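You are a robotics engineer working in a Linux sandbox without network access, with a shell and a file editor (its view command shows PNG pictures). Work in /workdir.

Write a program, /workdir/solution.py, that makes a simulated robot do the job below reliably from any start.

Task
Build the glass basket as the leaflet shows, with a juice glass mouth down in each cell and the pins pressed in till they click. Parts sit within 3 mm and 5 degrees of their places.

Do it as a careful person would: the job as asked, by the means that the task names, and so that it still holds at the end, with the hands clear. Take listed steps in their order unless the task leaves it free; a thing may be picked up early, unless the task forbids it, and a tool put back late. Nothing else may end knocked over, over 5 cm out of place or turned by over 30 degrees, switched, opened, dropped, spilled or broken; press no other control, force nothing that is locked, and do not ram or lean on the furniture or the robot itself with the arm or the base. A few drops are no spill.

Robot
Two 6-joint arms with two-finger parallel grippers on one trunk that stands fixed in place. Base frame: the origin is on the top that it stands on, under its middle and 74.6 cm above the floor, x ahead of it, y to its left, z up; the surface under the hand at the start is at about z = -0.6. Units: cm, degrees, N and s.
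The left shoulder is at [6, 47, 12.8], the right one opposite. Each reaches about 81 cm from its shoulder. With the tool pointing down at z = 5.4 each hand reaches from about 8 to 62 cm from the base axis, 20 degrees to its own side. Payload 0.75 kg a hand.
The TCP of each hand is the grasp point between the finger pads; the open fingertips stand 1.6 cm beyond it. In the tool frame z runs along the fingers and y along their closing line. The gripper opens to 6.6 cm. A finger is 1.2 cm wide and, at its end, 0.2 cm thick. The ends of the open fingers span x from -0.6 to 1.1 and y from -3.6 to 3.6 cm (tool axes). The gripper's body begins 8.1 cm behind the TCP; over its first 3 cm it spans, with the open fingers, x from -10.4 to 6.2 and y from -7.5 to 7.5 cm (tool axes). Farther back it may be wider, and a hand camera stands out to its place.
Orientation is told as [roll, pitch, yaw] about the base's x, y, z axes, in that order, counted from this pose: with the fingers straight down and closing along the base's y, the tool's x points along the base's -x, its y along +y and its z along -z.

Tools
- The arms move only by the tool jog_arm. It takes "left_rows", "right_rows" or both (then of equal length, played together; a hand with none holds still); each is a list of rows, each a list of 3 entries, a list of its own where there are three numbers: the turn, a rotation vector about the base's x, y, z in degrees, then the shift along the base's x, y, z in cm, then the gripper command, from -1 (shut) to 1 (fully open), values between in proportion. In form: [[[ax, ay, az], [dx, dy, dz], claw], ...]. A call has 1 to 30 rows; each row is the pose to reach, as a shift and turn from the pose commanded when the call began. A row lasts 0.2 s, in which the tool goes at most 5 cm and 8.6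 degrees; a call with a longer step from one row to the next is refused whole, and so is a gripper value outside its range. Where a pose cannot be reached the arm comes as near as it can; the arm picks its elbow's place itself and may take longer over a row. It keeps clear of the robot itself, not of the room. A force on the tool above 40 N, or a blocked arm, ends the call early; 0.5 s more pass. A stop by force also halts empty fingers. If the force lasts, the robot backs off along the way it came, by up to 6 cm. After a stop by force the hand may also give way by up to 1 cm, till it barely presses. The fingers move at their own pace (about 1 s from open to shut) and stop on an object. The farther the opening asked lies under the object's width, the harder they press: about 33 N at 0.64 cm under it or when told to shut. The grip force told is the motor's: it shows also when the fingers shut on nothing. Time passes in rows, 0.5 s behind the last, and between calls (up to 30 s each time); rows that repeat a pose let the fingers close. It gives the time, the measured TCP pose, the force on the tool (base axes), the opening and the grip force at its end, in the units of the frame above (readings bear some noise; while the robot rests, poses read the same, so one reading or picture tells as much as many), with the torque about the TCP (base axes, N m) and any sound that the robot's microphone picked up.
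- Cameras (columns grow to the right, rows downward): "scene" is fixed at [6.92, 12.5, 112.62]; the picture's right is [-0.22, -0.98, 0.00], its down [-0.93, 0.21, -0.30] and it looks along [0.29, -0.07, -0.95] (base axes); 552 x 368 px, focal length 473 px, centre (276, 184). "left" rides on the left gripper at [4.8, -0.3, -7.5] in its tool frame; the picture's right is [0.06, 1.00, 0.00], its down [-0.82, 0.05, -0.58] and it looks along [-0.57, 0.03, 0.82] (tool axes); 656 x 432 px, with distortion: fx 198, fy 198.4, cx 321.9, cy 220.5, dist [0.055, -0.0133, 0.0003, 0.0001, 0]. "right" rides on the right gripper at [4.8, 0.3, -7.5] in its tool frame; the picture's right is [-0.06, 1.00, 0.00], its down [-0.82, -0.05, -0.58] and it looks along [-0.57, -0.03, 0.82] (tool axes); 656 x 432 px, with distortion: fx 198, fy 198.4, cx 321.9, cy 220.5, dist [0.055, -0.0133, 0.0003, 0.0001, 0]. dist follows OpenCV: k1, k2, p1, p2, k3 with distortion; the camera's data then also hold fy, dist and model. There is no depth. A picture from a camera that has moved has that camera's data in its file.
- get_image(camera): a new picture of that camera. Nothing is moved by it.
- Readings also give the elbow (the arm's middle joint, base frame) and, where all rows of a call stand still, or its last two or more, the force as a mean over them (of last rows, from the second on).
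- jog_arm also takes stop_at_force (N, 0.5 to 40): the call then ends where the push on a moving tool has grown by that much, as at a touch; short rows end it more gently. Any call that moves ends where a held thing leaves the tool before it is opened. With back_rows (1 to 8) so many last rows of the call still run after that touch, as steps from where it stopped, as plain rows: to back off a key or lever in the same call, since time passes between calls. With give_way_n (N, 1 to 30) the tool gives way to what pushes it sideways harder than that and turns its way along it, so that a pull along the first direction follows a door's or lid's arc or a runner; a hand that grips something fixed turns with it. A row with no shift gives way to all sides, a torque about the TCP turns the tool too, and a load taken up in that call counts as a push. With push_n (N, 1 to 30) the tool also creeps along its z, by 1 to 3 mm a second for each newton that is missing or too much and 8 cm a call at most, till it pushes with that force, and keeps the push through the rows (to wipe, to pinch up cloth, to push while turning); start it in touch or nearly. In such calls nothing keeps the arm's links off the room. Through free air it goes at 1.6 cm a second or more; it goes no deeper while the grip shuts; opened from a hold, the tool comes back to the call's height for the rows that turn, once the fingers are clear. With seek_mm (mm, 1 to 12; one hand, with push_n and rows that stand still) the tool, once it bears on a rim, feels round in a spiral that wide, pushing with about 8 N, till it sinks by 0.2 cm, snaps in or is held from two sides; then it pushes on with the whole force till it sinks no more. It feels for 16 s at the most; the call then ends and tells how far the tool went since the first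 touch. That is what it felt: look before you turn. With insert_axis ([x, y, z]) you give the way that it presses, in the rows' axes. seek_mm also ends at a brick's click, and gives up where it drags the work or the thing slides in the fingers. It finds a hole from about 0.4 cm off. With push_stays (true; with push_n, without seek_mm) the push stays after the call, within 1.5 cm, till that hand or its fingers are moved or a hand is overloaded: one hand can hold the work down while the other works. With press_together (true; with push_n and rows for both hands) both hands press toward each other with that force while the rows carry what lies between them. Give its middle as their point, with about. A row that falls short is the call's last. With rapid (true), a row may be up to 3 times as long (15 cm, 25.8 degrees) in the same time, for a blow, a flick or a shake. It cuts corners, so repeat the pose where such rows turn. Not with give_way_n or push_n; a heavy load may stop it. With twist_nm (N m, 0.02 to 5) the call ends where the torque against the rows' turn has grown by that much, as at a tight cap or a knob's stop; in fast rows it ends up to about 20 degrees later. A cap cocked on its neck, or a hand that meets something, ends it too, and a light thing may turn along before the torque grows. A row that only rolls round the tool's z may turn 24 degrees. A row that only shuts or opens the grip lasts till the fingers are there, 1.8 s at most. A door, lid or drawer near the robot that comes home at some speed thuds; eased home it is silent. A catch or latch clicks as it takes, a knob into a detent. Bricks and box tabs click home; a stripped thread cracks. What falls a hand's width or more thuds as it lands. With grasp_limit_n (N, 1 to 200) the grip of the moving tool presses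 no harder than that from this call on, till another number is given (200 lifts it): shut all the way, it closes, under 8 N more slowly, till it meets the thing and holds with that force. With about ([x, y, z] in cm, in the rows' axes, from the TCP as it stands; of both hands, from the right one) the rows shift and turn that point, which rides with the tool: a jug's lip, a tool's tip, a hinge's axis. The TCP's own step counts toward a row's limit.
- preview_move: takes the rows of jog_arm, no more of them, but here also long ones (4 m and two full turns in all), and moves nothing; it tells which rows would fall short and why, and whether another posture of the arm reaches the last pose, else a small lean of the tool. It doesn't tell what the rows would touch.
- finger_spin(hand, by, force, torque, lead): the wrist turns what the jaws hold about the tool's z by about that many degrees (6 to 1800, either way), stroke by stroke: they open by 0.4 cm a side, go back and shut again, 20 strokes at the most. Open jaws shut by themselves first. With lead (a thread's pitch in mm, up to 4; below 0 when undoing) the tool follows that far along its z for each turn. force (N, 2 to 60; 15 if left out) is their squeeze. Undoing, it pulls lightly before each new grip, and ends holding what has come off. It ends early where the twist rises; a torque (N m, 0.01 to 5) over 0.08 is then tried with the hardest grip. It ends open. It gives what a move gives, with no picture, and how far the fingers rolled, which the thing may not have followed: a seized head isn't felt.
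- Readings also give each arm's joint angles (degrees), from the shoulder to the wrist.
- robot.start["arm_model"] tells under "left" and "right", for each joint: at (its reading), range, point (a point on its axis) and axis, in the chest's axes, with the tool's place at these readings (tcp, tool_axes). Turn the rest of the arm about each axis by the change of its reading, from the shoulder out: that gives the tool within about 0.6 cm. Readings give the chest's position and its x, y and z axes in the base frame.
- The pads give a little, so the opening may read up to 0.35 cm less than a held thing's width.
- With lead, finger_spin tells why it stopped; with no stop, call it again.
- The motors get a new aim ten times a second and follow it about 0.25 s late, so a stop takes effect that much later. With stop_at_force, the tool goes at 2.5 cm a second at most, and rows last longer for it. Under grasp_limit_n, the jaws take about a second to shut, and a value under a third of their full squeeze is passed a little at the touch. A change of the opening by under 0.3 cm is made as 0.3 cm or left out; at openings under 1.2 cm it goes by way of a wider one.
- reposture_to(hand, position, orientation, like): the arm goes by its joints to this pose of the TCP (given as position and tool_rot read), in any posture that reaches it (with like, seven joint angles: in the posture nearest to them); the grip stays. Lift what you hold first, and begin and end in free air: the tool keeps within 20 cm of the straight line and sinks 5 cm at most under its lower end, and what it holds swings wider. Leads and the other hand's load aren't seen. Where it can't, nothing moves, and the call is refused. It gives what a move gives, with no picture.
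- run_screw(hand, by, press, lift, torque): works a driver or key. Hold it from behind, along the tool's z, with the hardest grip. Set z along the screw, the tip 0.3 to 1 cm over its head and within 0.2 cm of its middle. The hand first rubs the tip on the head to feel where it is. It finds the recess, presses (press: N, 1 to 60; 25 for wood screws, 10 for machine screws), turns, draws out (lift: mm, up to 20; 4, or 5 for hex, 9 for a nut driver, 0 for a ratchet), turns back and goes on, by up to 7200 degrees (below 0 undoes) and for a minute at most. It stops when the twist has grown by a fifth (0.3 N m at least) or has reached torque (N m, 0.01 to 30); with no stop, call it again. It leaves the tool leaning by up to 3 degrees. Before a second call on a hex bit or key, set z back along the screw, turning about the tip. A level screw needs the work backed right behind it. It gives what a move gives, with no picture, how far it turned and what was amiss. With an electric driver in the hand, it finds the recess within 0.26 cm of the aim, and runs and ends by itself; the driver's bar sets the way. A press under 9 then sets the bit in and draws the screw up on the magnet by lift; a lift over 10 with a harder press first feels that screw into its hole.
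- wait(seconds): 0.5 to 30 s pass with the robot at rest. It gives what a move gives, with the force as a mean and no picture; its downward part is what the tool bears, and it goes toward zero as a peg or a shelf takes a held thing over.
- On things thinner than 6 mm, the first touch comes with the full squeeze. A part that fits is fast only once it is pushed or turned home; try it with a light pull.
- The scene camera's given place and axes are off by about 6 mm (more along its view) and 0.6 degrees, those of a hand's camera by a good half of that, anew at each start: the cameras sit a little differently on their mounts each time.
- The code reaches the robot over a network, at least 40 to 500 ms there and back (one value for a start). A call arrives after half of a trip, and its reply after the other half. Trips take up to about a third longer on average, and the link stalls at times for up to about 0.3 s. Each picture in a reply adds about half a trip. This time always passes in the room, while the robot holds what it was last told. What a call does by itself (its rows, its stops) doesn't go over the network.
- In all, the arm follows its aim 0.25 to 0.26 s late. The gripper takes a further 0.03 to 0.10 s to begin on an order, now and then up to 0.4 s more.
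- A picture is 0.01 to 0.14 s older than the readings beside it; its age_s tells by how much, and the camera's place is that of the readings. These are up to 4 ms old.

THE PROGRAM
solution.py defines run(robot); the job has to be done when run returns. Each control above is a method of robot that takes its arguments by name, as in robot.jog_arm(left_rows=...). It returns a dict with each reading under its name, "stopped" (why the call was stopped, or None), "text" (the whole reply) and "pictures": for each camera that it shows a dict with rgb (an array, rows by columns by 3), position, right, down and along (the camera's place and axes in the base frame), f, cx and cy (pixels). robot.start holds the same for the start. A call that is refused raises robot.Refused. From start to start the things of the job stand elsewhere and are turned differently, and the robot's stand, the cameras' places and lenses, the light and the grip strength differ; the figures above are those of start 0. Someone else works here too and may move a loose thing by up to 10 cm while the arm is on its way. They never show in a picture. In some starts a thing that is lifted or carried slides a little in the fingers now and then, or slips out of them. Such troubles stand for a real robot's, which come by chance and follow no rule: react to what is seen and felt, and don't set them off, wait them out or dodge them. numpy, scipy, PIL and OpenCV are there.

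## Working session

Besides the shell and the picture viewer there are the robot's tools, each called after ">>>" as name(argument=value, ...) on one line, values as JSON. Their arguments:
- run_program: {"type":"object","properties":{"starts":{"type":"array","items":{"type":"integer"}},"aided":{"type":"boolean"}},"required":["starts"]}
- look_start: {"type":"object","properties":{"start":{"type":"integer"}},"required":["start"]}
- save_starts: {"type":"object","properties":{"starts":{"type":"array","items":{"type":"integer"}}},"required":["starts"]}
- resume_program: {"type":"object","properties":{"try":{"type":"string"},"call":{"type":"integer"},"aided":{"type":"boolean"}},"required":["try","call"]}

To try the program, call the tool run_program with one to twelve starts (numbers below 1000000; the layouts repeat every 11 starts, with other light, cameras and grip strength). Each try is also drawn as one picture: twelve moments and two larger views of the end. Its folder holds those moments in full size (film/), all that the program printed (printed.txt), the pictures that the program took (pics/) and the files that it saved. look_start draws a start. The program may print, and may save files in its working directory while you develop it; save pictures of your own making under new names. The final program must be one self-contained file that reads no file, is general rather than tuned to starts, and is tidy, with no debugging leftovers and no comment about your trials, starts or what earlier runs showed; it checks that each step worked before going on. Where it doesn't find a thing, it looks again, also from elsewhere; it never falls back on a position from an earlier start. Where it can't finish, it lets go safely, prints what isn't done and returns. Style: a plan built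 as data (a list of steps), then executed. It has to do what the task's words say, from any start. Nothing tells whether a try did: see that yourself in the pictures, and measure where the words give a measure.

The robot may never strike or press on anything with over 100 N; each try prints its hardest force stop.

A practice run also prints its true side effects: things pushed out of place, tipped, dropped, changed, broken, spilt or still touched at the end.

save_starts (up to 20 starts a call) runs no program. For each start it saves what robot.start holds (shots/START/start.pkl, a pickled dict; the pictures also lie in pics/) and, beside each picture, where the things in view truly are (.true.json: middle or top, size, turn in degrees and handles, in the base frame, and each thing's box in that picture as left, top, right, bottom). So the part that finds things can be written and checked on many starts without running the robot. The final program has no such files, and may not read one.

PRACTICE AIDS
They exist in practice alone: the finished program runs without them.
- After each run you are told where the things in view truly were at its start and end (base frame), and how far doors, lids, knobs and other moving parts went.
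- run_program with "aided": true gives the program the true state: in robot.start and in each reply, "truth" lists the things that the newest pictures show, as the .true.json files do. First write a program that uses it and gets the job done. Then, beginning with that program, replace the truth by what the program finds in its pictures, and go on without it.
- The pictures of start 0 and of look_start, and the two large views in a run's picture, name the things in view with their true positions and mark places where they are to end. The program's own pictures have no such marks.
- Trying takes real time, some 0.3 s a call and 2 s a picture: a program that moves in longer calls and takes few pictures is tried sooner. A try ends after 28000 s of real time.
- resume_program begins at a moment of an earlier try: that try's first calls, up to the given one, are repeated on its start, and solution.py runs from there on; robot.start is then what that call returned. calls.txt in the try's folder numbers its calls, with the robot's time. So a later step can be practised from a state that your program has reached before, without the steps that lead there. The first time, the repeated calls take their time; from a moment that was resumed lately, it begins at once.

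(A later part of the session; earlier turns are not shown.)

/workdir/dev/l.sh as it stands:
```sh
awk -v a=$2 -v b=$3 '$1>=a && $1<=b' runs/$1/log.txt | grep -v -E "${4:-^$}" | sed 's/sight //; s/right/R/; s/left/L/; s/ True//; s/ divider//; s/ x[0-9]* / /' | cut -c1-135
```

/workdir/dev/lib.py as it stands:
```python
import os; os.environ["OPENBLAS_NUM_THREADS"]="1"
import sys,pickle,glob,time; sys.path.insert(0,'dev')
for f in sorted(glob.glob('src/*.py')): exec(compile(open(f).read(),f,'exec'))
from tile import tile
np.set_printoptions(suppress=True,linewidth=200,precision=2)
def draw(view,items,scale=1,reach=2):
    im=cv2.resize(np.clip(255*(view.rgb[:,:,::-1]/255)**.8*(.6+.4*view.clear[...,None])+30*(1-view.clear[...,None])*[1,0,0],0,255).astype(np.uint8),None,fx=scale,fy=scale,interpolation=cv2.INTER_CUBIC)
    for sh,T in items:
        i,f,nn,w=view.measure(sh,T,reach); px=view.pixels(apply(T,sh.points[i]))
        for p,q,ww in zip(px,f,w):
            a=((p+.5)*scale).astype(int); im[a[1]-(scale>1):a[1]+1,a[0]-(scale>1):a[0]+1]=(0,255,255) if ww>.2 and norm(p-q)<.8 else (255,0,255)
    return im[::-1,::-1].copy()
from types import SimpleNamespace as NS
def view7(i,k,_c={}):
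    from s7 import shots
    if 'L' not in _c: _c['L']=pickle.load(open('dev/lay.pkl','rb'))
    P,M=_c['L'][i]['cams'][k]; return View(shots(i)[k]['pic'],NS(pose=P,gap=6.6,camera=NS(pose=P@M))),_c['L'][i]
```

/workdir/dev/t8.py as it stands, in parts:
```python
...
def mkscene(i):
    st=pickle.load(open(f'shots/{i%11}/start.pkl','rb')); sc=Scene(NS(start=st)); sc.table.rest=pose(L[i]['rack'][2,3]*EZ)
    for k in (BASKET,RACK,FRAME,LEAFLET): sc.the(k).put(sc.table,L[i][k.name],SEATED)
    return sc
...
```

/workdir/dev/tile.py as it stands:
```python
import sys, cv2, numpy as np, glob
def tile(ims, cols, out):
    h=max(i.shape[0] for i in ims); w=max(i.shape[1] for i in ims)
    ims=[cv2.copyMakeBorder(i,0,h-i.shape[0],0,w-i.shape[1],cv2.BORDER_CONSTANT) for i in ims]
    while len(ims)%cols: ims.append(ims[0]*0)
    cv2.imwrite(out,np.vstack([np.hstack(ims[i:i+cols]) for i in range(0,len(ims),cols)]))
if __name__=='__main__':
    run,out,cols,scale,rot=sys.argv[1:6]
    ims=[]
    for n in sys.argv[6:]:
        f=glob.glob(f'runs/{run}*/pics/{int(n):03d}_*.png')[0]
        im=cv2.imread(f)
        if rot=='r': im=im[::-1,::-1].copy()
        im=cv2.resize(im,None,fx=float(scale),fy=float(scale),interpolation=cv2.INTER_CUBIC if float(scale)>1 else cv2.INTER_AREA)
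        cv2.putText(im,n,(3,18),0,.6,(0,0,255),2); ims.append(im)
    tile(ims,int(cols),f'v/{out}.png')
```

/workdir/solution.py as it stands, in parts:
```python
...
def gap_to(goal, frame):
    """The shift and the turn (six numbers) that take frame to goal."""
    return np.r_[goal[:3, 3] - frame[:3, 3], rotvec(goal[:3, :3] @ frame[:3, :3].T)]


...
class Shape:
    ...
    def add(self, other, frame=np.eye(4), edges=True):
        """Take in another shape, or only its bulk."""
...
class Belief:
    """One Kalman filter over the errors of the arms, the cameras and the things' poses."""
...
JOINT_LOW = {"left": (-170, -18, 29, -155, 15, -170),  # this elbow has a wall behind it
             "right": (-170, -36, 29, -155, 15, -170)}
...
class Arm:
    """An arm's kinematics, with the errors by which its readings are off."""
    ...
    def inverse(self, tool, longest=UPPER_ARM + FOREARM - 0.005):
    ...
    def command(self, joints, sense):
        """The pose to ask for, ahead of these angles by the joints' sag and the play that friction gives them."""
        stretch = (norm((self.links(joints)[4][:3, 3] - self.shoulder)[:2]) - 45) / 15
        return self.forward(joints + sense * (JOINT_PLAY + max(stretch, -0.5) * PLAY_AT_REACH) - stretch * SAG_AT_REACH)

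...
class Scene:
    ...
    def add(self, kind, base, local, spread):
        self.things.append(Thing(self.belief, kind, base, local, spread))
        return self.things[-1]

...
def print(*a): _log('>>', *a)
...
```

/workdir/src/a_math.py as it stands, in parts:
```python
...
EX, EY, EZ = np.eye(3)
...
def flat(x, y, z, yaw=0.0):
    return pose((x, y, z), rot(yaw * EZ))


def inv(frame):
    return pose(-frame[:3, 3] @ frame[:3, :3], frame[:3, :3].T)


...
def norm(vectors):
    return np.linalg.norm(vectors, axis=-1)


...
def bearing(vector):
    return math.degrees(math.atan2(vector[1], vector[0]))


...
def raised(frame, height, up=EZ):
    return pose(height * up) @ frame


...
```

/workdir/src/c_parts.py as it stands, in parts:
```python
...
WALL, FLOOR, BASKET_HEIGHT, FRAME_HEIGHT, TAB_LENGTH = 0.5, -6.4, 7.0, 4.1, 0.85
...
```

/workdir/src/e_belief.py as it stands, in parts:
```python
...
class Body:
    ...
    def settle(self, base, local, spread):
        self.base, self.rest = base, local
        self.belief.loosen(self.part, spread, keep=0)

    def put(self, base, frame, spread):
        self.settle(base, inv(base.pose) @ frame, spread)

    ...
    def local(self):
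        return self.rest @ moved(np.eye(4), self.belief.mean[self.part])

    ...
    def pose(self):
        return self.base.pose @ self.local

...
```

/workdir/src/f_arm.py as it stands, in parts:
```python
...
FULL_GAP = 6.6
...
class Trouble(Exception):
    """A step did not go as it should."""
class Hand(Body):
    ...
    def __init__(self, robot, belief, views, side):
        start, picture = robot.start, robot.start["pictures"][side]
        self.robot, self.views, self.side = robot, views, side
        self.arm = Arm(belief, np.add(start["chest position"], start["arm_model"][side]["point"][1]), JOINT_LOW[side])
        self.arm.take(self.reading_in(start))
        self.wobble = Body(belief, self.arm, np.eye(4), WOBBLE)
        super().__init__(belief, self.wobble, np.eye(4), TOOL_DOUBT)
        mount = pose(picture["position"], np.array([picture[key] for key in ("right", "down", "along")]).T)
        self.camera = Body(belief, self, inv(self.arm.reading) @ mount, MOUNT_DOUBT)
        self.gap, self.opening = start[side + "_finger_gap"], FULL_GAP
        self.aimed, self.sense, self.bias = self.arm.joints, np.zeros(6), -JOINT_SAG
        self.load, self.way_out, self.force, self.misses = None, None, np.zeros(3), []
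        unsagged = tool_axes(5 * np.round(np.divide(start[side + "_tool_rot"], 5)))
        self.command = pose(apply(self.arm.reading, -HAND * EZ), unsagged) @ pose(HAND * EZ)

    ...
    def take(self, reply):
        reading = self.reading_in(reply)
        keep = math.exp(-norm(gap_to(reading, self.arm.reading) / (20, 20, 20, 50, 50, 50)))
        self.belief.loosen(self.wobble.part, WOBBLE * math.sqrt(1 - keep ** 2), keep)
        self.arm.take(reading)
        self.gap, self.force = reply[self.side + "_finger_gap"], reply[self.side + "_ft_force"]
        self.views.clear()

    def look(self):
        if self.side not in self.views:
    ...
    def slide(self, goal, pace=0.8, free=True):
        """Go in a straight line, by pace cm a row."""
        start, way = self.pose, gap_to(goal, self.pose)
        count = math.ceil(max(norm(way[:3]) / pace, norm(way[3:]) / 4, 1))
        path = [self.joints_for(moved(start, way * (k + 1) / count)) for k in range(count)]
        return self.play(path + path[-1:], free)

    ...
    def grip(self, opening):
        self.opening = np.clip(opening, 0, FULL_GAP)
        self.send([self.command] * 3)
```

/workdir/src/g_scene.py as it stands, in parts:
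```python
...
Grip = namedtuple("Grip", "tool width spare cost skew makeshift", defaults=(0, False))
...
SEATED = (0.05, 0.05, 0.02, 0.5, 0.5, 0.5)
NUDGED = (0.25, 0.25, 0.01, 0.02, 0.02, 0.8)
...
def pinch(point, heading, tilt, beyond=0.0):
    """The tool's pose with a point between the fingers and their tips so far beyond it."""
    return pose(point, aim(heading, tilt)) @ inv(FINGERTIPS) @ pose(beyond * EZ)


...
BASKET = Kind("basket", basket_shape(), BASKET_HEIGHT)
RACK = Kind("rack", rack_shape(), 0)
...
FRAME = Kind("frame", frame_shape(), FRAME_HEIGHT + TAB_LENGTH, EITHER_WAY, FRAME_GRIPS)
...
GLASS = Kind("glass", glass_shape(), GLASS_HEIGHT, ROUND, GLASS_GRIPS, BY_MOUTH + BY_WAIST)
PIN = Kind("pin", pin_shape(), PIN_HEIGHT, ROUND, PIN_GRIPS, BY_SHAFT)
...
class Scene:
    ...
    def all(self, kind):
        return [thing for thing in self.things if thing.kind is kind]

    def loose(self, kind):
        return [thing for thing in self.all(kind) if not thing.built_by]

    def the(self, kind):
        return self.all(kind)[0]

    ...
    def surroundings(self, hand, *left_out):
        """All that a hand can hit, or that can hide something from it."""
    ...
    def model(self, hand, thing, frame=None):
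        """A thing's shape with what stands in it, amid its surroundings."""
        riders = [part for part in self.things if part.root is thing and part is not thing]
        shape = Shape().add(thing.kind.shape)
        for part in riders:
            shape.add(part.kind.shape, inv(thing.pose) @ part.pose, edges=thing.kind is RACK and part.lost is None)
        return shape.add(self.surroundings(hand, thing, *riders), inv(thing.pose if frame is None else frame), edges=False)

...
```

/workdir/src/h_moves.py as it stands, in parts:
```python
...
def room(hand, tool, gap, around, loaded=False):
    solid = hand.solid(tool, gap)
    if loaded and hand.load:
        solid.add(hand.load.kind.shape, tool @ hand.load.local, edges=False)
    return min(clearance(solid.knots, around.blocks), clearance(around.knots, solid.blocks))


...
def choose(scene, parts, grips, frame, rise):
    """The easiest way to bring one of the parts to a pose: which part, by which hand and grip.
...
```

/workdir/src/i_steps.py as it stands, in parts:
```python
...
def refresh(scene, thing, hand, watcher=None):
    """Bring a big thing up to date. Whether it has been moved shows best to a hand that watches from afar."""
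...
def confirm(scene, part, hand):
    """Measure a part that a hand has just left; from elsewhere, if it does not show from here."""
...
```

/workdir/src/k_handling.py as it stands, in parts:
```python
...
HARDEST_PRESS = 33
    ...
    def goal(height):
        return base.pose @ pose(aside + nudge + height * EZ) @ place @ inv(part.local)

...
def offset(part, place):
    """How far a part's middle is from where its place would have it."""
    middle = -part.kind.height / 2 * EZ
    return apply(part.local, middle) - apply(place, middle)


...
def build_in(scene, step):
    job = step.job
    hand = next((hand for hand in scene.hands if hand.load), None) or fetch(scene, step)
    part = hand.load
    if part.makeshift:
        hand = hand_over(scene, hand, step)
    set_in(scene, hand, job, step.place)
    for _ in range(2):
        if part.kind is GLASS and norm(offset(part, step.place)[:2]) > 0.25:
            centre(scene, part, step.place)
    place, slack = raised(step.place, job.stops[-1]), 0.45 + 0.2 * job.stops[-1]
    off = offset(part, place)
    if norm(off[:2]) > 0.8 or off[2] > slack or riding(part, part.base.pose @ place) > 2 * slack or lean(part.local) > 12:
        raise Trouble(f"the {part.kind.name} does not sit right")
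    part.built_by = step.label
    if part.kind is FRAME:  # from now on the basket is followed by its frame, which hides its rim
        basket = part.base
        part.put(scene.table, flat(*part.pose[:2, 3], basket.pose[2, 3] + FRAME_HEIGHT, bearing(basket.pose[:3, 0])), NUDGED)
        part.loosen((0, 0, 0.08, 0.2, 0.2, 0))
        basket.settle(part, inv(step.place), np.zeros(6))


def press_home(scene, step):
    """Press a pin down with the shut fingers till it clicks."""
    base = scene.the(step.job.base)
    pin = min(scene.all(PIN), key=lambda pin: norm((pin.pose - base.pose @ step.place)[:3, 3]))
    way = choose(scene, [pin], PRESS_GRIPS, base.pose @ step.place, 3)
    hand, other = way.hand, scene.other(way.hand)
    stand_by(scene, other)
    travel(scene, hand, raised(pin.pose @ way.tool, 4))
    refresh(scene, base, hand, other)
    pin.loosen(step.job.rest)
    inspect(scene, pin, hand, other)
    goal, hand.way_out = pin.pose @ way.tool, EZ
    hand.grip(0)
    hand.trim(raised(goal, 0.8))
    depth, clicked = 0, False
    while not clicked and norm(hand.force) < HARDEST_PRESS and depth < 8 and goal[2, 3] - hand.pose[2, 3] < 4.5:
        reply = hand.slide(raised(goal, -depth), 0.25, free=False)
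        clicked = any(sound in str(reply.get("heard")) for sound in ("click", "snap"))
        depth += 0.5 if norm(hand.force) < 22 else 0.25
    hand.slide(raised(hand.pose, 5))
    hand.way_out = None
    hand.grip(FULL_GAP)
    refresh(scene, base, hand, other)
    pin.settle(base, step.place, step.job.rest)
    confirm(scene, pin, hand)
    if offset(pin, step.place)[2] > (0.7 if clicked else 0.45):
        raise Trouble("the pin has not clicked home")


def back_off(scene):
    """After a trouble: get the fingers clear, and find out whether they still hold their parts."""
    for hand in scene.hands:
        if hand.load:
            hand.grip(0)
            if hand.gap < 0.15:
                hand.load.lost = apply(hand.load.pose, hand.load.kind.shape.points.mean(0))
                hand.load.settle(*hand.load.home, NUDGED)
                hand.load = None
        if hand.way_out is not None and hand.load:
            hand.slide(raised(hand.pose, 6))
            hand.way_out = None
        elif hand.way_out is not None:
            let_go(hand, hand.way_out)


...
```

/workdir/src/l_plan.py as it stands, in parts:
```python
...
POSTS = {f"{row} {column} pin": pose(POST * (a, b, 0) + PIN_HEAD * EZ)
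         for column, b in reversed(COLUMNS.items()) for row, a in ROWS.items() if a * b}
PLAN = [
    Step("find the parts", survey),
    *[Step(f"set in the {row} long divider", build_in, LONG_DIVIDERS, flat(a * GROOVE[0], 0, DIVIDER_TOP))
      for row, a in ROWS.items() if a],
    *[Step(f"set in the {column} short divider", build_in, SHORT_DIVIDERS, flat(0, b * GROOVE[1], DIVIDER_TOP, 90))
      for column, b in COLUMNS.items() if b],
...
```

```bash
cd /workdir && sh dev/l.sh 013_start4 535 554 'xxx' | cut -c1-120 | head -32; echo; sh dev/l.sh 013_start3 553 564 'xxx' | cut -c1-120| head -24
```

```text
535 slide L [42 49.8 7.05] off [.1 .03 .07 .25 -.21 -.14] F [-5 -.5 0] gap 2.15
536 slide L [42 49.8 3.65] off [-.15 -.03 0 .21 .07 0] F [.3 .6 2.6] gap 2.15
537 slide L [42 49.8 3.65] off [.04 .02 -.05 .08 -.01 -.14] F [-4.8 -2.1 .2] gap 2.15
538 grip L 0 0.45 24.9 moved [-0 0 -.02 0 0 .1]
539 slide L [42 49.8 6.58] off [-.01 .1 -.09 -.01 .03 -.26] F [.7 -.5 -7.4] gap 0.45
540 travel L [32.8 18.4 15.7] off [-.45 -.81 -.16 -.51 .16 -1.03] q [-58 1 105 20 63 -69]
541 R pic541 basket 0.65 n324 [-.02 .04 -.02 -.05 .01 .07] at [34 6.95 6.63]
542 L pic542 basket 0.48 n76 [.06 -.04 -.04 .06 .02 .06] at [34 6.93 6.62]
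542 R pic541 frame 0.63 n753 [.02 -.09 -.74 1.74 -.11 .11] at [33.3 6.01 16]
543 slide L [32.8 18.5 12.2] off [-.36 .05 -.05 -.18 -.03 -.32] F [.8 -.3 1.4] gap 0.45
544 slide L [32.8 18.5 12.2] off [-.11 -0 -.19 .25 .24 -.44] F [-3.5 4.8 -3.1] gap 0.45
545 R pic545 basket False 0.51 n241 [-.02 -.03 .01 .05 -.03 -0] at [34 6.93 6.62]
545 R pic545 basket 0.51 n241 [-.02 -.03 .01 .05 -.03 -0] at [34 6.89 6.62]
545 seek R pic545 basket 0.51 n241 [-.02 -.03 .01 .05 -.03 -0] at [34 6.89 6.62]
546 L pic546 basket False 0.29 n32 [-0 -.05 -.01 .05 .01 -.15] at [34 6.89 6.62]
546 R pic545 frame 0.64 n779 [-.02 -.01 -.01 -.05 .18 .03] at [33.8 6.89 12.6]
547 slide L [32.8 18.4 11.6] off [.04 -.07 -.1 -.22 .04 .25] F [-1.1 1.1 -1.3] gap 0.45
548 slide L [32.8 18.4 11.6] off [-.01 .04 -.08 .23 .2 .12] F [2.9 -5.9 -3.4] gap 0.45
549 slide L [32.8 18.4 10.7] off [0 -.07 .07 -.23 .12 -.13] F [1 -1.7 .6] gap 0.45
550 slide L [32.8 18.4 9.85] off [.12 .02 .31 -.28 -.12 -.04] F [-.6 .2 4.8] gap 0.47
551 R pic551 basket False 0.20 n105 [-.37 -.4 -0 0 -0 .17] at [34 6.89 6.62]
551 R pic551 basket False 0.20 n105 [-.37 -.4 -0 0 -0 .17] at [34 6.89 6.62]
551 seek R pic551 basket False 0.20 n105 [-.37 -.4 -0 0 -0 .17] at [34 6.89 6.62]
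551 ?? TROUBLE the basket is not to be seen
552 travel L [32.8 18.4 16.1] off [.1 .06 .21 -.08 .03 .25] q [-56 -0 105 19 62 -68]
553 R pic553 basket False 0.24 n328 [.11 -.89 -0 0 .01 .35] at [34 6.89 6.62]
553 seek R pic553 basket 0.51 n327 [-.24 -1.53 -.04 -.03 .01 -4.49] at [33.7 5.36 6.61]
554 L pic554 basket 0.57 n132 [-.03 .05 .08 .07 -.07 -.14] at [33.7 5.37 6.62]
554 R pic553 frame 0.58 n744 [.15 .08 .28 -.48 .74 -.47] at [34.3 7 17.2]

553 grip L 0 0.45 32.2 moved [.12 -.1 .04 .13 -.6 -.28]
554 slide L [32.8 29.2 5.91] off [-.05 -.12 .04 .11 .02 .12] F [1.4 .1 -6.5] gap 0.45
555 travel L [27.6 -3.79 15] off [-.3 -.45 -.64 .1 -.57 -.06] q [-71 41 45 11 90 -68]
556 R pic556 basket 0.75 n233 [-.02 .07 .01 -.07 -.03 .14] at [27.9 7.81 5.89]
557 L pic557 basket False 0.28 n82 [-.04 -.08 .1 .06 .03 -.01] at [27.9 7.81 5.89]
557 R pic556 frame 0.59 n494 [.04 .06 -.27 -1.38 -.16 -.14] at [27.6 7.36 15.1]
558 slide L [27.6 -3.77 11.1] off [-.03 -.01 -.35 -.26 -.19 .19] F [1.4 -2.2 .2] gap 0.45
559 R pic559 basket False 0.48 n131 [-.07 -.02 .02 .05 -.02 .15] at [27.9 7.81 5.89]
559 R pic559 basket 0.48 n131 [-.07 -.02 .02 .05 -.02 .15] at [27.8 7.78 5.89]
559 seek R pic559 basket 0.48 n131 [-.07 -.02 .02 .05 -.02 .15] at [27.8 7.78 5.89]
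560 L pic560 basket 0.43 n54 [.03 -.05 .09 .14 -0 -.31] at [27.8 7.72 5.9]
560 R pic559 frame 0.64 n488 [.07 -.03 -.03 .13 .04 -.25] at [27.9 7.79 11.6]
561 slide L [27.5 -3.83 9.73] off [.1 -.01 .08 -.26 -.05 .2] F [.9 -.5 1.3] gap 0.45
562 slide L [27.5 -3.83 8.86] off [.1 -.04 .28 -.17 -.15 -.18] F [1.2 -3.4 10.8] gap 0.45
563 R pic563 basket False 0.37 n61 [.93 -.46 0 .01 -.01 -.89] at [27.8 7.72 5.9]
563 seek R pic563 basket 0.49 n148 [.94 6.29 -.01 -.01 -.04 -.53] at [28.8 14 5.89]
564 L pic564 basket False 0.10 n48 [-.04 -.03 -0 .02 .01 .03] at [28.8 14 5.89]
564 R pic563 frame 0.63 n477 [-.02 0 .08 .18 .13 -.02] at [27.9 7.69 10.1]
564 -- riding frame 0.09 [-.82 -6.33 .08 .02 -.01 .33]
```

```bash
cd /workdir && cat > dev/m2.py <<'E'
import sys; sys.path.insert(0,'dev')
from lib import *
T=pickle.load(open('runs/020_start28/trace.pkl','rb'))
M={m['n']:m for m in T['moves']}
st=pickle.load(open(glob.glob('shots/*/start.pkl')[0],'rb'))
arm=Arm(Belief(),np.add(st["chest position"], st["arm_model"]['left']["point"][1]),JOINT_LOW['left'])
m=M[611]; C0=M[608]['C']; bias=np.zeros(6)
for _ in range(5): bias+=arm.inverse(m['C'])-arm.inverse(arm.command(m['path'][-1]+bias,m['sense']))
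print(bias); sense=m['slack']; last=m['q0']; rows=[]
print(arm.inverse(C0)-m['q0'])
for j in m['path']:
    step,last=j-last,j; sense=sense+np.minimum(np.abs(step)/.15,1)**2*(np.sign(step)-sense)
    c=arm.command(j+bias,sense); rows.append(gap_to(c,C0).round(3).tolist()); print(arm.inverse(c)-m['q0'], rows[-1])
open('solution.py','w').write(f'''
import numpy as np
ROWS={rows}
def run(robot):
    def go(rows,gap):
        r=robot.jog_arm(left_rows=[[w[3:],w[:3],2*gap/6.6-1] for w in rows]); print(r['left_position'],r['left_tool_rot'],r['left_ft_force'],r['left_finger_gap'],r.get('heard')); robot.get_image(camera='right')
    s=robot.start; print(s.get('left_position'),s.get('left_tool_rot'),s.get('left_ft_force'),s.get('left_finger_gap'))
    robot.get_image(camera='right')
    go([[0]*6]*3,1.34); go(ROWS,1.34); go([[0]*6]*3,6.6)
''')
E
python3 dev/m2.py
```

```text
[ 0.03  0.23 -1.09  0.11 -1.21  0.02]
[-0.04  1.58 -0.45  0.53 -1.46 -0.38]
[ 0.16 -0.92 -2.22  0.08  0.34  0.02] [0.293, -0.399, 2.657, -2.228, -1.124, -0.013]
[ 0.16 -1.44 -3.05  0.1   1.7  -0.02] [0.288, -0.381, 3.431, -2.219, -1.137, 0.035]
[ 0.16 -1.93 -3.93  0.11  3.07 -0.06] [0.283, -0.363, 4.204, -2.21, -1.148, 0.083]
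[ 0.16 -2.39 -4.84  0.13  4.44 -0.1 ] [0.277, -0.345, 4.976, -2.202, -1.159, 0.13]
[ 0.16 -2.81 -5.78  0.14  5.81 -0.14] [0.271, -0.327, 5.749, -2.195, -1.169, 0.178]
[ 0.16 -3.21 -6.77  0.15  7.19 -0.18] [0.264, -0.309, 6.521, -2.188, -1.178, 0.225]
[ 0.16 -3.21 -6.77  0.15  7.19 -0.18] [0.264, -0.309, 6.521, -2.188, -1.178, 0.225]
```

>>> resume_program(try="020_start28", call=608)

```text
start 28: the program ran to its end; ended at 1020 s after 7 calls; force stops 0; side effects: none; picture: runs/021_start28/film.png
truly, at the start (base frame, cm): 
truly, at the end (base frame, cm): glass basket middle [29.3, 2.7, 2.6], turned -88.0 degrees; long divider middle [33.1, 2.7, 2.5], turned -88.0 degrees; short divider middle [29.5, 6.4, 2.5], turned 2.0 degrees; long divider middle [26.3, 2.5, 2.5], turned -88.0 degrees; short divider middle [29.8, -1.2, 2.5], turned 3.0 degrees; juice glass middle [22.7, 10.0, 4.3], turned -76.0 degrees; juice glass middle [36.3, 10.7, 4.3], turned -92.0 degrees; juice glass middle [29.7, 10.4, 4.3], turned -127.0 degrees; juice glass middle [23.3, 2.4, 4.3], turned 99.0 degrees; juice glass middle [29.8, 3.2, 4.3], turned 129.0 degrees; juice glass middle [36.9, -3.8, 4.3], turned 123.0 degrees; juice glass middle [23.7, -5.1, 4.3], turned -57.0 degrees; juice glass middle [30.4, -4.2, 4.3], turned 126.0 degrees; juice glass middle [36.4, 3.4, 4.3], turned 107.0 degrees; basket extender middle [29.6, 2.6, 7.8], turned -87.0 degrees; basket tag middle [55.6, -23.3, 2.6], turned -86.0 degrees
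[29.41, 14.19, 8.83] [-1.4, -1.6, 4.3] [1.0, -0.8, 12.7] 0.44
[29.4, 14.15, 8.93] [-1.6, -1.7, 4.1] [-2.0, 1.3, -0.5] 1.34 None
[29.51, 13.89, 13.75] [-2.1, -1.9, 4.4] [-0.6, -0.4, -4.4] 1.34 None
[29.53, 13.88, 13.91] [-2.3, -2.0, 4.4] [0.2, -1.4, -2.6] 6.6 None
```

```bash
cd /workdir && ls runs/021_start28/pics | head -20; cat > dev/m3.py <<'E'
import sys,glob,cv2,numpy as np
fs=sorted(glob.glob(f'runs/{sys.argv[1]}/pics/*right.png'))[-int(sys.argv[2]):]
ref=cv2.imread(glob.glob('runs/020_start28/pics/*right.png') and fs[0],0).astype(np.float32)
for f in fs:
    im=cv2.imread(f,0).astype(np.float32)
    print(f.split('/')[-1],[np.round(cv2.phaseCorrelate(ref[y0:y1,x0:x1],im[y0:y1,x0:x1],cv2.createHanningWindow((x1-x0,y1-y0),cv2.CV_32F))[0],1).tolist() for x0,y0,x1,y1 in ((490,335,554,385),(330,310,370,360),(510,285,560,330),(590,300,654,350))])
E
python3 dev/m3.py 021_start28 4
```

```text
666_right.json
666_right.png
668_right.json
668_right.png
670_right.json
670_right.png
672_right.json
672_right.png
666_right.png [[-0.0, -0.0], [-0.0, 0.0], [-0.0, 0.5], [-0.0, -0.0]]
668_right.png [[-0.3, -0.2], [-0.1, -0.4], [1.2, 2.6], [-3.9, 2.0]]
670_right.png [[15.0, -12.9], [4.4, 5.5], [2.1, 6.3], [-11.6, -2.0]]
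672_right.png [[6.0, -4.3], [6.7, -2.8], [1.9, 4.1], [15.9, 0.7]]
```

```bash
cd /workdir && cat > dev/m3.py <<'E'
import sys,glob,cv2,numpy as np
fs=sorted(glob.glob(f'runs/{sys.argv[1]}/pics/*right.png'))[-int(sys.argv[2]):]
up=lambda f:cv2.resize(cv2.imread(f),None,fx=4,fy=4,interpolation=cv2.INTER_CUBIC)
ref=up(fs[0])
for f in fs:
    im=up(f); out=[]
    for name,b in dict(post=(500,335,550,380),pocket=(335,312,365,358),frame=(515,290,555,325),rack=(600,300,640,345)).items():
        x0,y0,x1,y1=4*np.array(b); r=cv2.matchTemplate(im[y0-48:y1+48,x0-48:x1+48],ref[y0:y1,x0:x1],cv2.TM_CCOEFF_NORMED)
        out.append((name,((np.array(cv2.minMaxLoc(r)[3])-48)/4).tolist()))
    print(f.split('/')[-1],*out)
E
python3 dev/m3.py 021_start28 4
```

```text
666_right.png ('post', [0.0, 0.0]) ('pocket', [0.0, 0.0]) ('frame', [0.0, 0.0]) ('rack', [0.0, 0.0])
668_right.png ('post', [0.0, 0.0]) ('pocket', [0.0, 0.0]) ('frame', [0.0, 0.0]) ('rack', [0.25, 0.0])
670_right.png ('post', [0.0, 0.0]) ('pocket', [12.0, 10.75]) ('frame', [0.0, 0.0]) ('rack', [0.5, -0.5])
672_right.png ('post', [0.0, 0.0]) ('pocket', [12.0, 11.0]) ('frame', [0.0, 0.0]) ('rack', [0.5, -0.25])
```

```bash
cd /workdir && sed -i 's/cv2.resize(cv2.imread(f),/cv2.resize(cv2.imread(f)[::-1,::-1].copy(),/' dev/m3.py && python3 dev/m3.py 021_start28 4
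```

```text
666_right.png ('post', [0.0, 0.0]) ('pocket', [0.0, 0.0]) ('frame', [0.0, 0.0]) ('rack', [0.0, 0.0])
668_right.png ('post', [3.0, 2.75]) ('pocket', [-1.25, 0.0]) ('frame', [3.25, 4.0]) ('rack', [0.0, 0.0])
670_right.png ('post', [3.0, 2.75]) ('pocket', [-1.25, 0.0]) ('frame', [3.25, 4.0]) ('rack', [0.0, 0.0])
672_right.png ('post', [3.0, 2.75]) ('pocket', [-1.25, -0.25]) ('frame', [3.25, 4.0]) ('rack', [0.0, 0.0])
```

```bash
cd /workdir && python3 - <<'E'
s=open('solution.py').read()
s=s[:s.index("    go([[0]*6]*3,1.34)")]
open('dev/exp_head.py','w').write(s)
open('solution.py','w').write(s+"""    go([[0]*6]*3,0)
    for k in range(3): go([[0.05,-0.07,0.3,-0.38,-0.2,0]]*2,0)
    go([[0]*6]*3,1.34)
""")
E
```

```text
(no output)
```

>>> resume_program(try="020_start28", call=608)

```text
start 28: the program ran to its end; ended at 1021 s after 11 calls; force stops 0; side effects: none; picture: runs/022_start28/film.png
truly, at the start (base frame, cm): 
truly, at the end (base frame, cm): glass basket middle [29.1, 2.6, 2.6], turned -85.0 degrees; long divider middle [32.7, 2.9, 2.5], turned -85.0 degrees; short divider middle [29.1, 6.5, 2.5], turned 5.0 degrees; long divider middle [26.1, 2.4, 2.5], turned -85.0 degrees; short divider middle [29.8, -1.2, 2.5], turned 5.0 degrees; juice glass middle [21.8, 10.2, 4.3], turned -82.0 degrees; juice glass middle [35.1, 10.0, 4.3], turned -86.0 degrees; juice glass middle [28.4, 10.5, 4.3], turned -126.0 degrees; juice glass middle [23.1, 3.1, 4.3], turned 92.0 degrees; juice glass middle [29.8, 3.5, 4.3], turned 126.0 degrees; juice glass middle [37.0, -3.5, 4.3], turned 124.0 degrees; juice glass middle [23.7, -4.7, 4.3], turned -59.0 degrees; juice glass middle [30.4, -4.2, 4.3], turned 128.0 degrees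; juice glass middle [35.5, 4.0, 4.3], turned 107.0 degrees; basket extender middle [29.5, 2.6, 7.8], turned -85.0 degrees; basket tag middle [55.6, -23.3, 2.6], turned -86.0 degrees
[29.41, 14.19, 8.83] [-1.4, -1.6, 4.3] [1.0, -0.8, 12.7] 0.44
[29.41, 14.19, 8.83] [-1.5, -1.6, 4.3] [0.3, -1.4, 12.3] 0.44 None
[29.18, 14.07, 8.49] [-1.5, -1.4, 4.3] [-0.6, -2.6, -1.0] 0.44 None
[29.18, 14.08, 8.49] [-1.5, -1.5, 4.4] [1.3, -3.7, -1.7] 0.44 None
[29.19, 14.08, 8.49] [-1.5, -1.5, 4.4] [1.4, -2.9, -3.2] 0.44 None
[29.26, 14.13, 8.5] [-1.5, -1.5, 4.4] [1.2, -2.6, -1.9] 1.34 None
```

```bash
cd /workdir && python3 dev/m3.py 022_start28 6
```

```text
667_right.png ('post', [0.0, 0.0]) ('pocket', [0.0, 0.0]) ('frame', [0.0, 0.0]) ('rack', [0.0, 0.0])
669_right.png ('post', [0.0, 0.0]) ('pocket', [0.0, 0.0]) ('frame', [0.0, 0.0]) ('rack', [0.0, 0.0])
671_right.png ('post', [1.25, 1.0]) ('pocket', [-0.75, 3.25]) ('frame', [0.25, -1.25]) ('rack', [0.0, 0.0])
673_right.png ('post', [1.5, 1.0]) ('pocket', [-0.75, 3.25]) ('frame', [0.25, -1.75]) ('rack', [0.0, 0.0])
675_right.png ('post', [1.25, 1.0]) ('pocket', [-0.75, 3.25]) ('frame', [0.25, -1.75]) ('rack', [0.0, 0.0])
677_right.png ('post', [1.5, 1.25]) ('pocket', [-0.75, 3.25]) ('frame', [1.0, 1.25]) ('rack', [0.0, 0.0])
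```

```bash
cd /workdir && (cat dev/exp_head.py; cat <<'E'
    for k in range(5): go([[0]*6]*3,0)
E
) > solution.py
```

```text
(no output)
```

>>> resume_program(try="020_start28", call=608)

```text
start 28: the program ran to its end; ended at 1021 s after 11 calls; force stops 0; side effects: gr extender is still touched; picture: runs/023_start28/film.png
truly, at the start (base frame, cm): 
truly, at the end (base frame, cm): glass basket middle [29.1, 2.6, 2.6], turned -85.0 degrees; long divider middle [32.7, 2.9, 2.5], turned -85.0 degrees; short divider middle [29.1, 6.5, 2.5], turned 5.0 degrees; long divider middle [26.1, 2.4, 2.5], turned -85.0 degrees; short divider middle [29.8, -1.2, 2.5], turned 5.0 degrees; juice glass middle [21.9, 10.2, 4.3], turned -82.0 degrees; juice glass middle [35.1, 10.0, 4.3], turned -86.0 degrees; juice glass middle [28.4, 10.5, 4.3], turned -126.0 degrees; juice glass middle [23.1, 3.1, 4.3], turned 92.0 degrees; juice glass middle [29.8, 3.5, 4.3], turned 126.0 degrees; juice glass middle [37.0, -3.5, 4.3], turned 124.0 degrees; juice glass middle [23.7, -4.7, 4.3], turned -59.0 degrees; juice glass middle [30.4, -4.2, 4.3], turned 128.0 degrees; juice glass middle [35.5, 4.0, 4.3], turned 107.0 degrees; basket extender middle [29.4, 2.8, 8.2], turned -85.0 degrees; basket tag middle [55.6, -23.3, 2.6], turned -86.0 degrees
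[29.41, 14.19, 8.83] [-1.4, -1.6, 4.3] [1.0, -0.8, 12.7] 0.44
[29.41, 14.19, 8.83] [-1.5, -1.6, 4.3] [0.3, -1.4, 12.3] 0.44 None
[29.13, 14.06, 8.52] [-1.5, -1.4, 4.3] [-0.7, -2.5, 0.3] 0.44 None
[29.13, 14.07, 8.52] [-1.5, -1.4, 4.3] [1.1, -1.5, 1.8] 0.44 None
[29.13, 14.08, 8.52] [-1.5, -1.4, 4.3] [0.2, -2.7, 0.3] 0.44 None
[29.14, 14.08, 8.51] [-1.5, -1.4, 4.3] [0.7, -2.7, 1.2] 0.44 None
```

```bash
cd /workdir && python3 dev/m3.py 023_start28 6
```

```text
667_right.png ('post', [0.0, 0.0]) ('pocket', [0.0, 0.0]) ('frame', [0.0, 0.0]) ('rack', [0.0, 0.0])
669_right.png ('post', [0.0, 0.0]) ('pocket', [0.0, 0.0]) ('frame', [0.0, 0.0]) ('rack', [0.0, 0.0])
671_right.png ('post', [1.25, 1.0]) ('pocket', [-0.75, 3.25]) ('frame', [0.0, -1.25]) ('rack', [0.0, 0.0])
673_right.png ('post', [1.25, 1.0]) ('pocket', [-0.75, 3.25]) ('frame', [0.0, -1.25]) ('rack', [0.0, 0.0])
675_right.png ('post', [1.25, 1.0]) ('pocket', [-0.75, 3.25]) ('frame', [0.0, -1.5]) ('rack', [0.0, 0.0])
677_right.png ('post', [1.5, 1.0]) ('pocket', [-0.75, 3.25]) ('frame', [0.0, -1.5]) ('rack', [0.0, 0.0])
```

```bash
cd /workdir
cat > dev/e1.py <<'E'
import sys; sys.path.insert(0,'dev'); from ed import *
sub('f',"""        self.load, self.way_out, self.force, self.misses = None, None, np.zeros(3), []
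""","""        self.load, self.way_out, self.force, self.misses, self.clicked = None, None, np.zeros(3), [], False
""")
sub('f',"""        self.views.clear()

    def look""","""        self.clicked |= any(sound in str(reply.get("heard")) for sound in ("click", "snap"))
        self.views.clear()

    def look""")
cut('k',"    depth, clicked = 0, False\n","def back_off",'''    depth, hand.clicked = 0, False
    while not hand.clicked and norm(hand.force) < HARDEST_PRESS and depth < 8 and goal[2, 3] - hand.pose[2, 3] < 4.5:
        hand.slide(raised(goal, -depth), 0.25, free=False)
        depth += 0.5 if norm(hand.force) < 22 else 0.25
    felt = gap_to(hand.pose, base.pose @ step.place @ way.tool)[2]
    hand.slide(raised(hand.pose, 5))
    hand.way_out = None
    hand.grip(FULL_GAP)
    refresh(scene, base, hand, other)
    pin.settle(base, step.place, step.job.rest)
    confirm(scene, pin, hand)
    seen = offset(pin, step.place)[2]
    if seen > 1.5 or not hand.clicked and (felt + seen) / 2 > 0.75:
        raise Trouble("the pin has not clicked home")


''')
sub('g',"""            shape.add(part.kind.shape, inv(thing.pose) @ part.pose, edges=thing.kind is RACK and part.lost is None)
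""","""            telling = part.lost is None and (thing.kind is RACK or part.kind is FRAME)
            shape.add(part.kind.shape, inv(thing.pose) @ part.pose, edges=telling)
""")
E
python3 dev/e1.py; cat dev/t8.py; cat dev/drop.py; cat src/e_belief.py
```

```text
from lib import *
L=pickle.load(open('dev/lay2.pkl','rb'))
def mkscene(i):
    st=pickle.load(open(f'shots/{i%11}/start.pkl','rb')); sc=Scene(NS(start=st)); sc.table.rest=pose(L[i]['rack'][2,3]*EZ)
    for k in (BASKET,RACK,FRAME,LEAFLET): sc.the(k).put(sc.table,L[i][k.name],SEATED)
    return sc
if __name__=='__main__':
  for i in range(12):
    sc=mkscene(i); B=sc.the(BASKET); B.rest=pose((*map(float,sys.argv[1:3]),0))@B.rest; print(i,end=' ')
    for n in range(40):
        st=next((s for s in PLAN if s.job and s.label not in sc.done),None)
        if not st: break
        sc.done.add(st.label); j=st.job; P=st.place; b=sc.the(j.base)
        if j.kind is GLASS:
            h=sc.left if P[1,3]>1 else sc.right; bl=sc.surroundings(None)
            c,t=min((g.cost+best_turn(h,GLASS,B.pose@P,g.tool,5.5,11,bl)[0],180-lean(g.tool)) for g in GLASS.grips)
            if c>1.5: print(f'| gl {c:.1f} t{t:.0f}',end=' ')
            sc.add(GLASS,B,P,SEATED); continue
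        try:
            if st.action is press_home: w=choose(sc,[min(sc.all(PIN),key=lambda p:norm((p.local-P)[:3,3]))],PRESS_GRIPS,b.pose@P,3)
            else: w=choose(sc,sc.all(PIN) if j.kind is PIN else sc.loose(j.kind),j.kind.grips,raised(b.pose@P,j.drop),j.stops[0]-j.drop); sc.done.discard(w.part.built_by)
        except Trouble: print('| XXX',j.kind.name,end=''); continue
        tip=w.grip.tool@FINGERTIPS
        if w.cost-4*(st.action is press_home)>1.5: print(f'| {j.kind.name[:2]}{"*"*bool(w.part.built_by)} {w.cost:.1f}{w.hand.side[0]} t{180-lean(tip):.0f} s{w.grip.skew}',end=' ')
        w.part.settle(b,raised(P,j.stops[-1]),SEATED); w.part.built_by=st.label
    print()


# ==== dev: injected drops
_rng = None; _dropped = set(); _fetch = fetch
def fetch(scene, step):
    global _rng
    hand = _fetch(scene, step)
    _rng = _rng or np.random.default_rng(int(abs(scene.left.robot.start['pictures']['left']['rgb'].sum())) + SALT)
    if step.label in _dropped or not any(step is PLAN[k] for k in DROPS): return hand
    _dropped.add(step.label); part = hand.load
    way = unit((scene.the(BASKET).pose @ step.place - part.pose)[:3, 3] * (1, 1, 0))
    hand.slide(raised(hand.pose, 1.5 + 4 * (part.kind is FRAME)))
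    turn = _rng.normal(size=3) * 5
    if part.kind is GLASS: turn = 40 * hand.pose[:3, 1] * np.sign(hand.pose[:3, 1] @ np.cross(hand.pose[:3, 3] - hand.arm.shoulder, EZ)); way = way * .2
    hand.slide(moved(hand.pose, np.r_[way * _rng.uniform(0.5, 3.5) * (1 + 1.5 * (part.kind is FRAME)), turn]))
    print('DROP', part.kind.name)
    hand.grip(FULL_GAP); hand.slide(raised(hand.pose, 3 * (part.kind is FRAME or part.kind is GLASS) + .5) @ pose(-2.5 * EZ))
    raise Trouble('dropped on purpose')
def run(robot):
    scene, troubled = Scene(robot), False
    for step in [PLAN[k] for k in STEPS]:
        for attempt in range(5):
            try:
                if troubled: recover(scene, step)
                step.action(scene, step); scene.done.add(step.label); troubled = False; print('DONE', step.label); break
            except Trouble as trouble: troubled = True
        else:
            print('FAILED', step.label)
            with suppress(Trouble): clear_hands(scene)
            if any(h.load for h in scene.hands): return
            scene.things = [t for t in scene.things if t.kind.name in LANDMARKS or t.lost is None and (t.kind is not step.job.kind or abs(t.pose[2, 2]) > .98)]
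SALT = 1; STEPS = [0, 1, 2, 3, 4, 5, 14, 15, 16, 17, 23]; DROPS = [2, 3, 5, 15, 16, 17, 23]


# ---------------------------------------------------------------- what is known, and how well

class Belief:
    """One Kalman filter over the errors of the arms, the cameras and the things' poses."""

    def __init__(self):
        self.mean, self.covariance, self.pose = np.zeros(0), np.zeros((0, 0)), np.eye(4)

    def claim(self, count):
        self.mean, self.covariance = np.pad(self.mean, (0, count)), np.pad(self.covariance, (0, count))
        return slice(len(self.mean) - count, len(self.mean))

    def loosen(self, part, spread, keep=1.0):
        spread = np.diag(spread) if np.ndim(spread) == 1 else spread
        self.mean[part] *= keep
        self.covariance[part] *= keep
        self.covariance[:, part] *= keep
        self.covariance[part, part] += spread @ spread.T

    def sensitivity(self, _point):
        return np.zeros((6, len(self.mean)))

    def doubt(self, sensitivity):
        return sensitivity @ self.covariance @ sensitivity.T + 1e-6 * np.eye(6)

    def learn(self, sensitivity, fit):
        before = self.doubt(sensitivity)
        gain = self.covariance @ sensitivity.T @ np.linalg.inv(before)
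        self.mean += gain @ fit.step
        self.covariance -= gain @ (before - np.linalg.inv(np.linalg.inv(before) + fit.information)) @ gain.T
        self.covariance = (self.covariance + self.covariance.T) / 2


def twists(frame, point):
    """How a point shifts and turns with small shifts and turns in a frame's own axes."""
    axes = frame[:3, :3]
    return np.block([[axes, np.radians(np.cross(axes.T, point - frame[:3, 3])).T], [np.zeros((3, 3)), axes]])


class Body:
    """Something whose pose on its base is known only roughly."""

    def __init__(self, belief, base, local, spread):
        self.belief, self.part = belief, belief.claim(6)
        self.settle(base, local, spread)

    def settle(self, base, local, spread):
        self.base, self.rest = base, local
        self.belief.loosen(self.part, spread, keep=0)

    def put(self, base, frame, spread):
        self.settle(base, inv(base.pose) @ frame, spread)

    def loosen(self, spread, about=None):
        """It may have shifted and turned by so much, in its own axes or another frame's."""
        about = np.eye(4) if about is None else inv(self.pose) @ about
        self.belief.loosen(self.part, twists(about, np.zeros(3)) * spread)

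    @property
    def local(self):
        return self.rest @ moved(np.eye(4), self.belief.mean[self.part])

    @property
    def pose(self):
        return self.base.pose @ self.local

    def sensitivity(self, point):
        result = self.base.sensitivity(point)
        result[:, self.part] = twists(pose(self.pose[:3, 3], self.base.pose @ self.rest), point)
        return result
```

```bash
cd /workdir && cat > dev/e1.py <<'E'
import sys; sys.path.insert(0,'dev'); from ed import *
sub('k',"""        basket = part.base
        part.put(scene.table, flat(*part.pose[:2, 3], basket.pose[2, 3] + FRAME_HEIGHT, bearing(basket.pose[:3, 0])), NUDGED)
""","""        basket, ahead = part.base, part.pose[:3, 0] * part.local[0, 0]
        part.put(scene.table, flat(*part.pose[:2, 3], basket.pose[2, 3] + FRAME_HEIGHT, bearing(ahead)), NUDGED)
""")
E
python3 dev/e1.py; sed -n '120,170p' src/c_parts.py; cat > dev/t10.py <<'E'
from t8 import *
for i in (0,3,7,11):
    sc=mkscene(i); B=sc.the(BASKET); gl=[]
    for st in PLAN[1:15]:
        j=st.job
        if j.kind is GLASS: gl.append(sc.add(GLASS,B,st.place,SEATED)); continue
        p=sc.loose(j.kind)[0]; p.settle(sc.the(j.base),st.place,SEATED); p.built_by=1
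    for p,P in zip(sc.all(PIN),POSTS.values()): p.settle(sc.the(FRAME),P,SEATED)
    for name,grips in dict(std=GLASS.grips,shallow=[Grip(pinch(-.9*EZ,0,t,.6),4.7,1.0,(t/35)**2) for t in (0,10,20,28,35)]).items():
        print(i,name,end=' ')
        for g in gl:
            try:
                w=choose(sc,[g],grips,g.pose,0); print(f'{w.cost:.1f}{w.hand.side[0]}({room(w.hand,g.pose@w.tool,min(6.6,w.grip.width+w.grip.spare),sc.surroundings(None,g)):.1f})',end=' ')
            except Trouble: print('XX',end=' ')
        print()
E
python3 dev/t10.py
```

```text
            shape.block((x + 0.3 * a, 5.22 * b, RACK_FLOOR), (x + 0.76 * a, 6.78 * b, 3.56))
    shape.colour = "grey"
    shape.box(PIN_BLOCK + (4, 4, 0), PIN_BLOCK - (4, 4, PIN_BLOCK[2] - RACK_FLOOR))
    shape.block(TAG_STAND - (0.7, 1.5, 0), TAG_STAND + (0.7, 1.5, 1.5))
    return shape


def fingertips_shape(gap):
    shape = Shape("dark")
    for side in (1, -1):
        near, far = np.array([[0.86, side * gap / 2, 1.6], [-0.09, side * gap / 2, 1.6]])
        back, slope = near + 0.22 * side * EY, np.array([0.226, 0.36 * side, -1])
        shape.edge(near, far, -side * EY, EZ, spacing=0.12)
        shape.edge(far, far - (0.672, 0, 4), -side * EY, (-1, 0, 0.168), spacing=0.15)
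        shape.edge(back + 0.3 * slope, back + 3 * slope, (1, 0, 0.226), (0, side, 0.36), spacing=0.12)
    return shape


def leaflet_shape():
    sheet, half = Shape("paper"), 21.2
    sheet.edge(-half * EY, half * EY, -EX, 9 * EX - EZ, "foot", 0.4)
    for side in (EY, -EY):
        sheet.edge(half * side, half * side + 10 * EZ, -EX, 9 * EX + side, "side", 0.25)
    sheet.block((0, -half, 0), (1.5, half, 32))
    return Shape().add(sheet, pose(0.2 * EZ, rot(25 * EY)))


@cache
def gripper_shape(gap):
    shape = Shape()
    for side in (1, -1):
        for start, end in pairwise((0, 0.7, 1.4, 2.2, 3.0, 4.0, 5.4)):
            back = (start + end) / 2
            shape.block((-0.09 - 0.168 * back, side * gap / 2, 1.6 - end),
                        (0.86 + 0.226 * back, side * (gap / 2 + 0.22 + 0.36 * back), 1.6 - start))
        shape.block((-2.4, side * gap / 2, -8), (3.3, side * (gap / 2 + 3), -4.5))
    for corner, opposite in (((-2.8, -7.7, -10.7), (3.3, 7.7, -7.8)), ((3, -1.7, -10), (6.4, 1.7, -7.2)),
                             ((-11.5, -2.5, -14.5), (-3, 2.5, -9.5)), ((-3.3, -3.3, -22.5), (3.3, 3.3, -10.5))):
        shape.block(corner, opposite)
    return shape


FOREARM_SHAPE = Shape().block((-2.5, -3, -28), (2.5, 3, 2.5))
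BENCH_SHAPE = (Shape().block((-10, -70, -5), (85, 70, -0.1))  # the table top, and the robot's trunk on it
               .block((-5.5, -5.5, 0), (5.5, 5.5, 6)).block((-8, -3.5, 6), (3.5, 3.5, 13)).block((-20, -3.5, 13), (1, 3.5, 50)))
0 std 10.6r(-0.2) 3.4l(0.2) 10.8r(-0.2) 0.2r(0.6) 0.0l(0.6) 0.3l(0.8) 10.5l(-0.1) 3.4r(0.2) 11.0l(-0.2) 
0 shallow 2.4r(0.4) 0.0l(0.7) 2.7r(0.4) 0.2r(1.2) 0.0r(0.7) 0.1l(0.7) 2.4l(0.4) 0.0r(0.7) 2.8l(0.4) 
3 std 11.1l(-0.1) 3.4l(0.2) 13.4l(-0.1) 0.1l(0.6) 0.0l(0.6) 0.3l(0.8) 10.6l(-0.2) 3.0l(0.2) 10.9l(-0.2) 
3 shallow 3.1l(0.4) 0.0l(0.7) 5.7l(0.4) 0.1l(0.9) 0.0l(0.7) 0.1l(0.7) 2.4l(0.4) 0.0l(0.6) 2.8l(0.4) 
7 std 11.0l(-0.1) 3.3l(0.2) 15.9l(-0.2) 0.1l(0.8) 0.0l(0.6) 0.2l(0.8) 10.5l(-0.1) 3.0l(0.2) 11.0l(-0.2) 
7 shallow 2.9l(0.4) 0.1l(0.7) 8.0l(0.2) 0.1l(0.9) 0.0l(1.2) 0.1l(0.7) 2.4l(0.4) 0.0r(0.7) 2.9l(0.4) 
11 std 10.8r(-0.1) 3.5l(0.2) 12.6l(-0.1) 0.2l(0.6) 0.0r(0.6) 0.3r(0.8) 10.6l(-0.2) 3.0l(0.2) 10.8l(-0.2) 
11 shallow 2.5r(0.4) 0.0l(0.7) 3.2r(0.4) 0.1l(0.9) 0.0l(0.7) 0.2l(0.7) 2.5l(0.4) 0.0l(0.7) 2.8l(0.4) 
```

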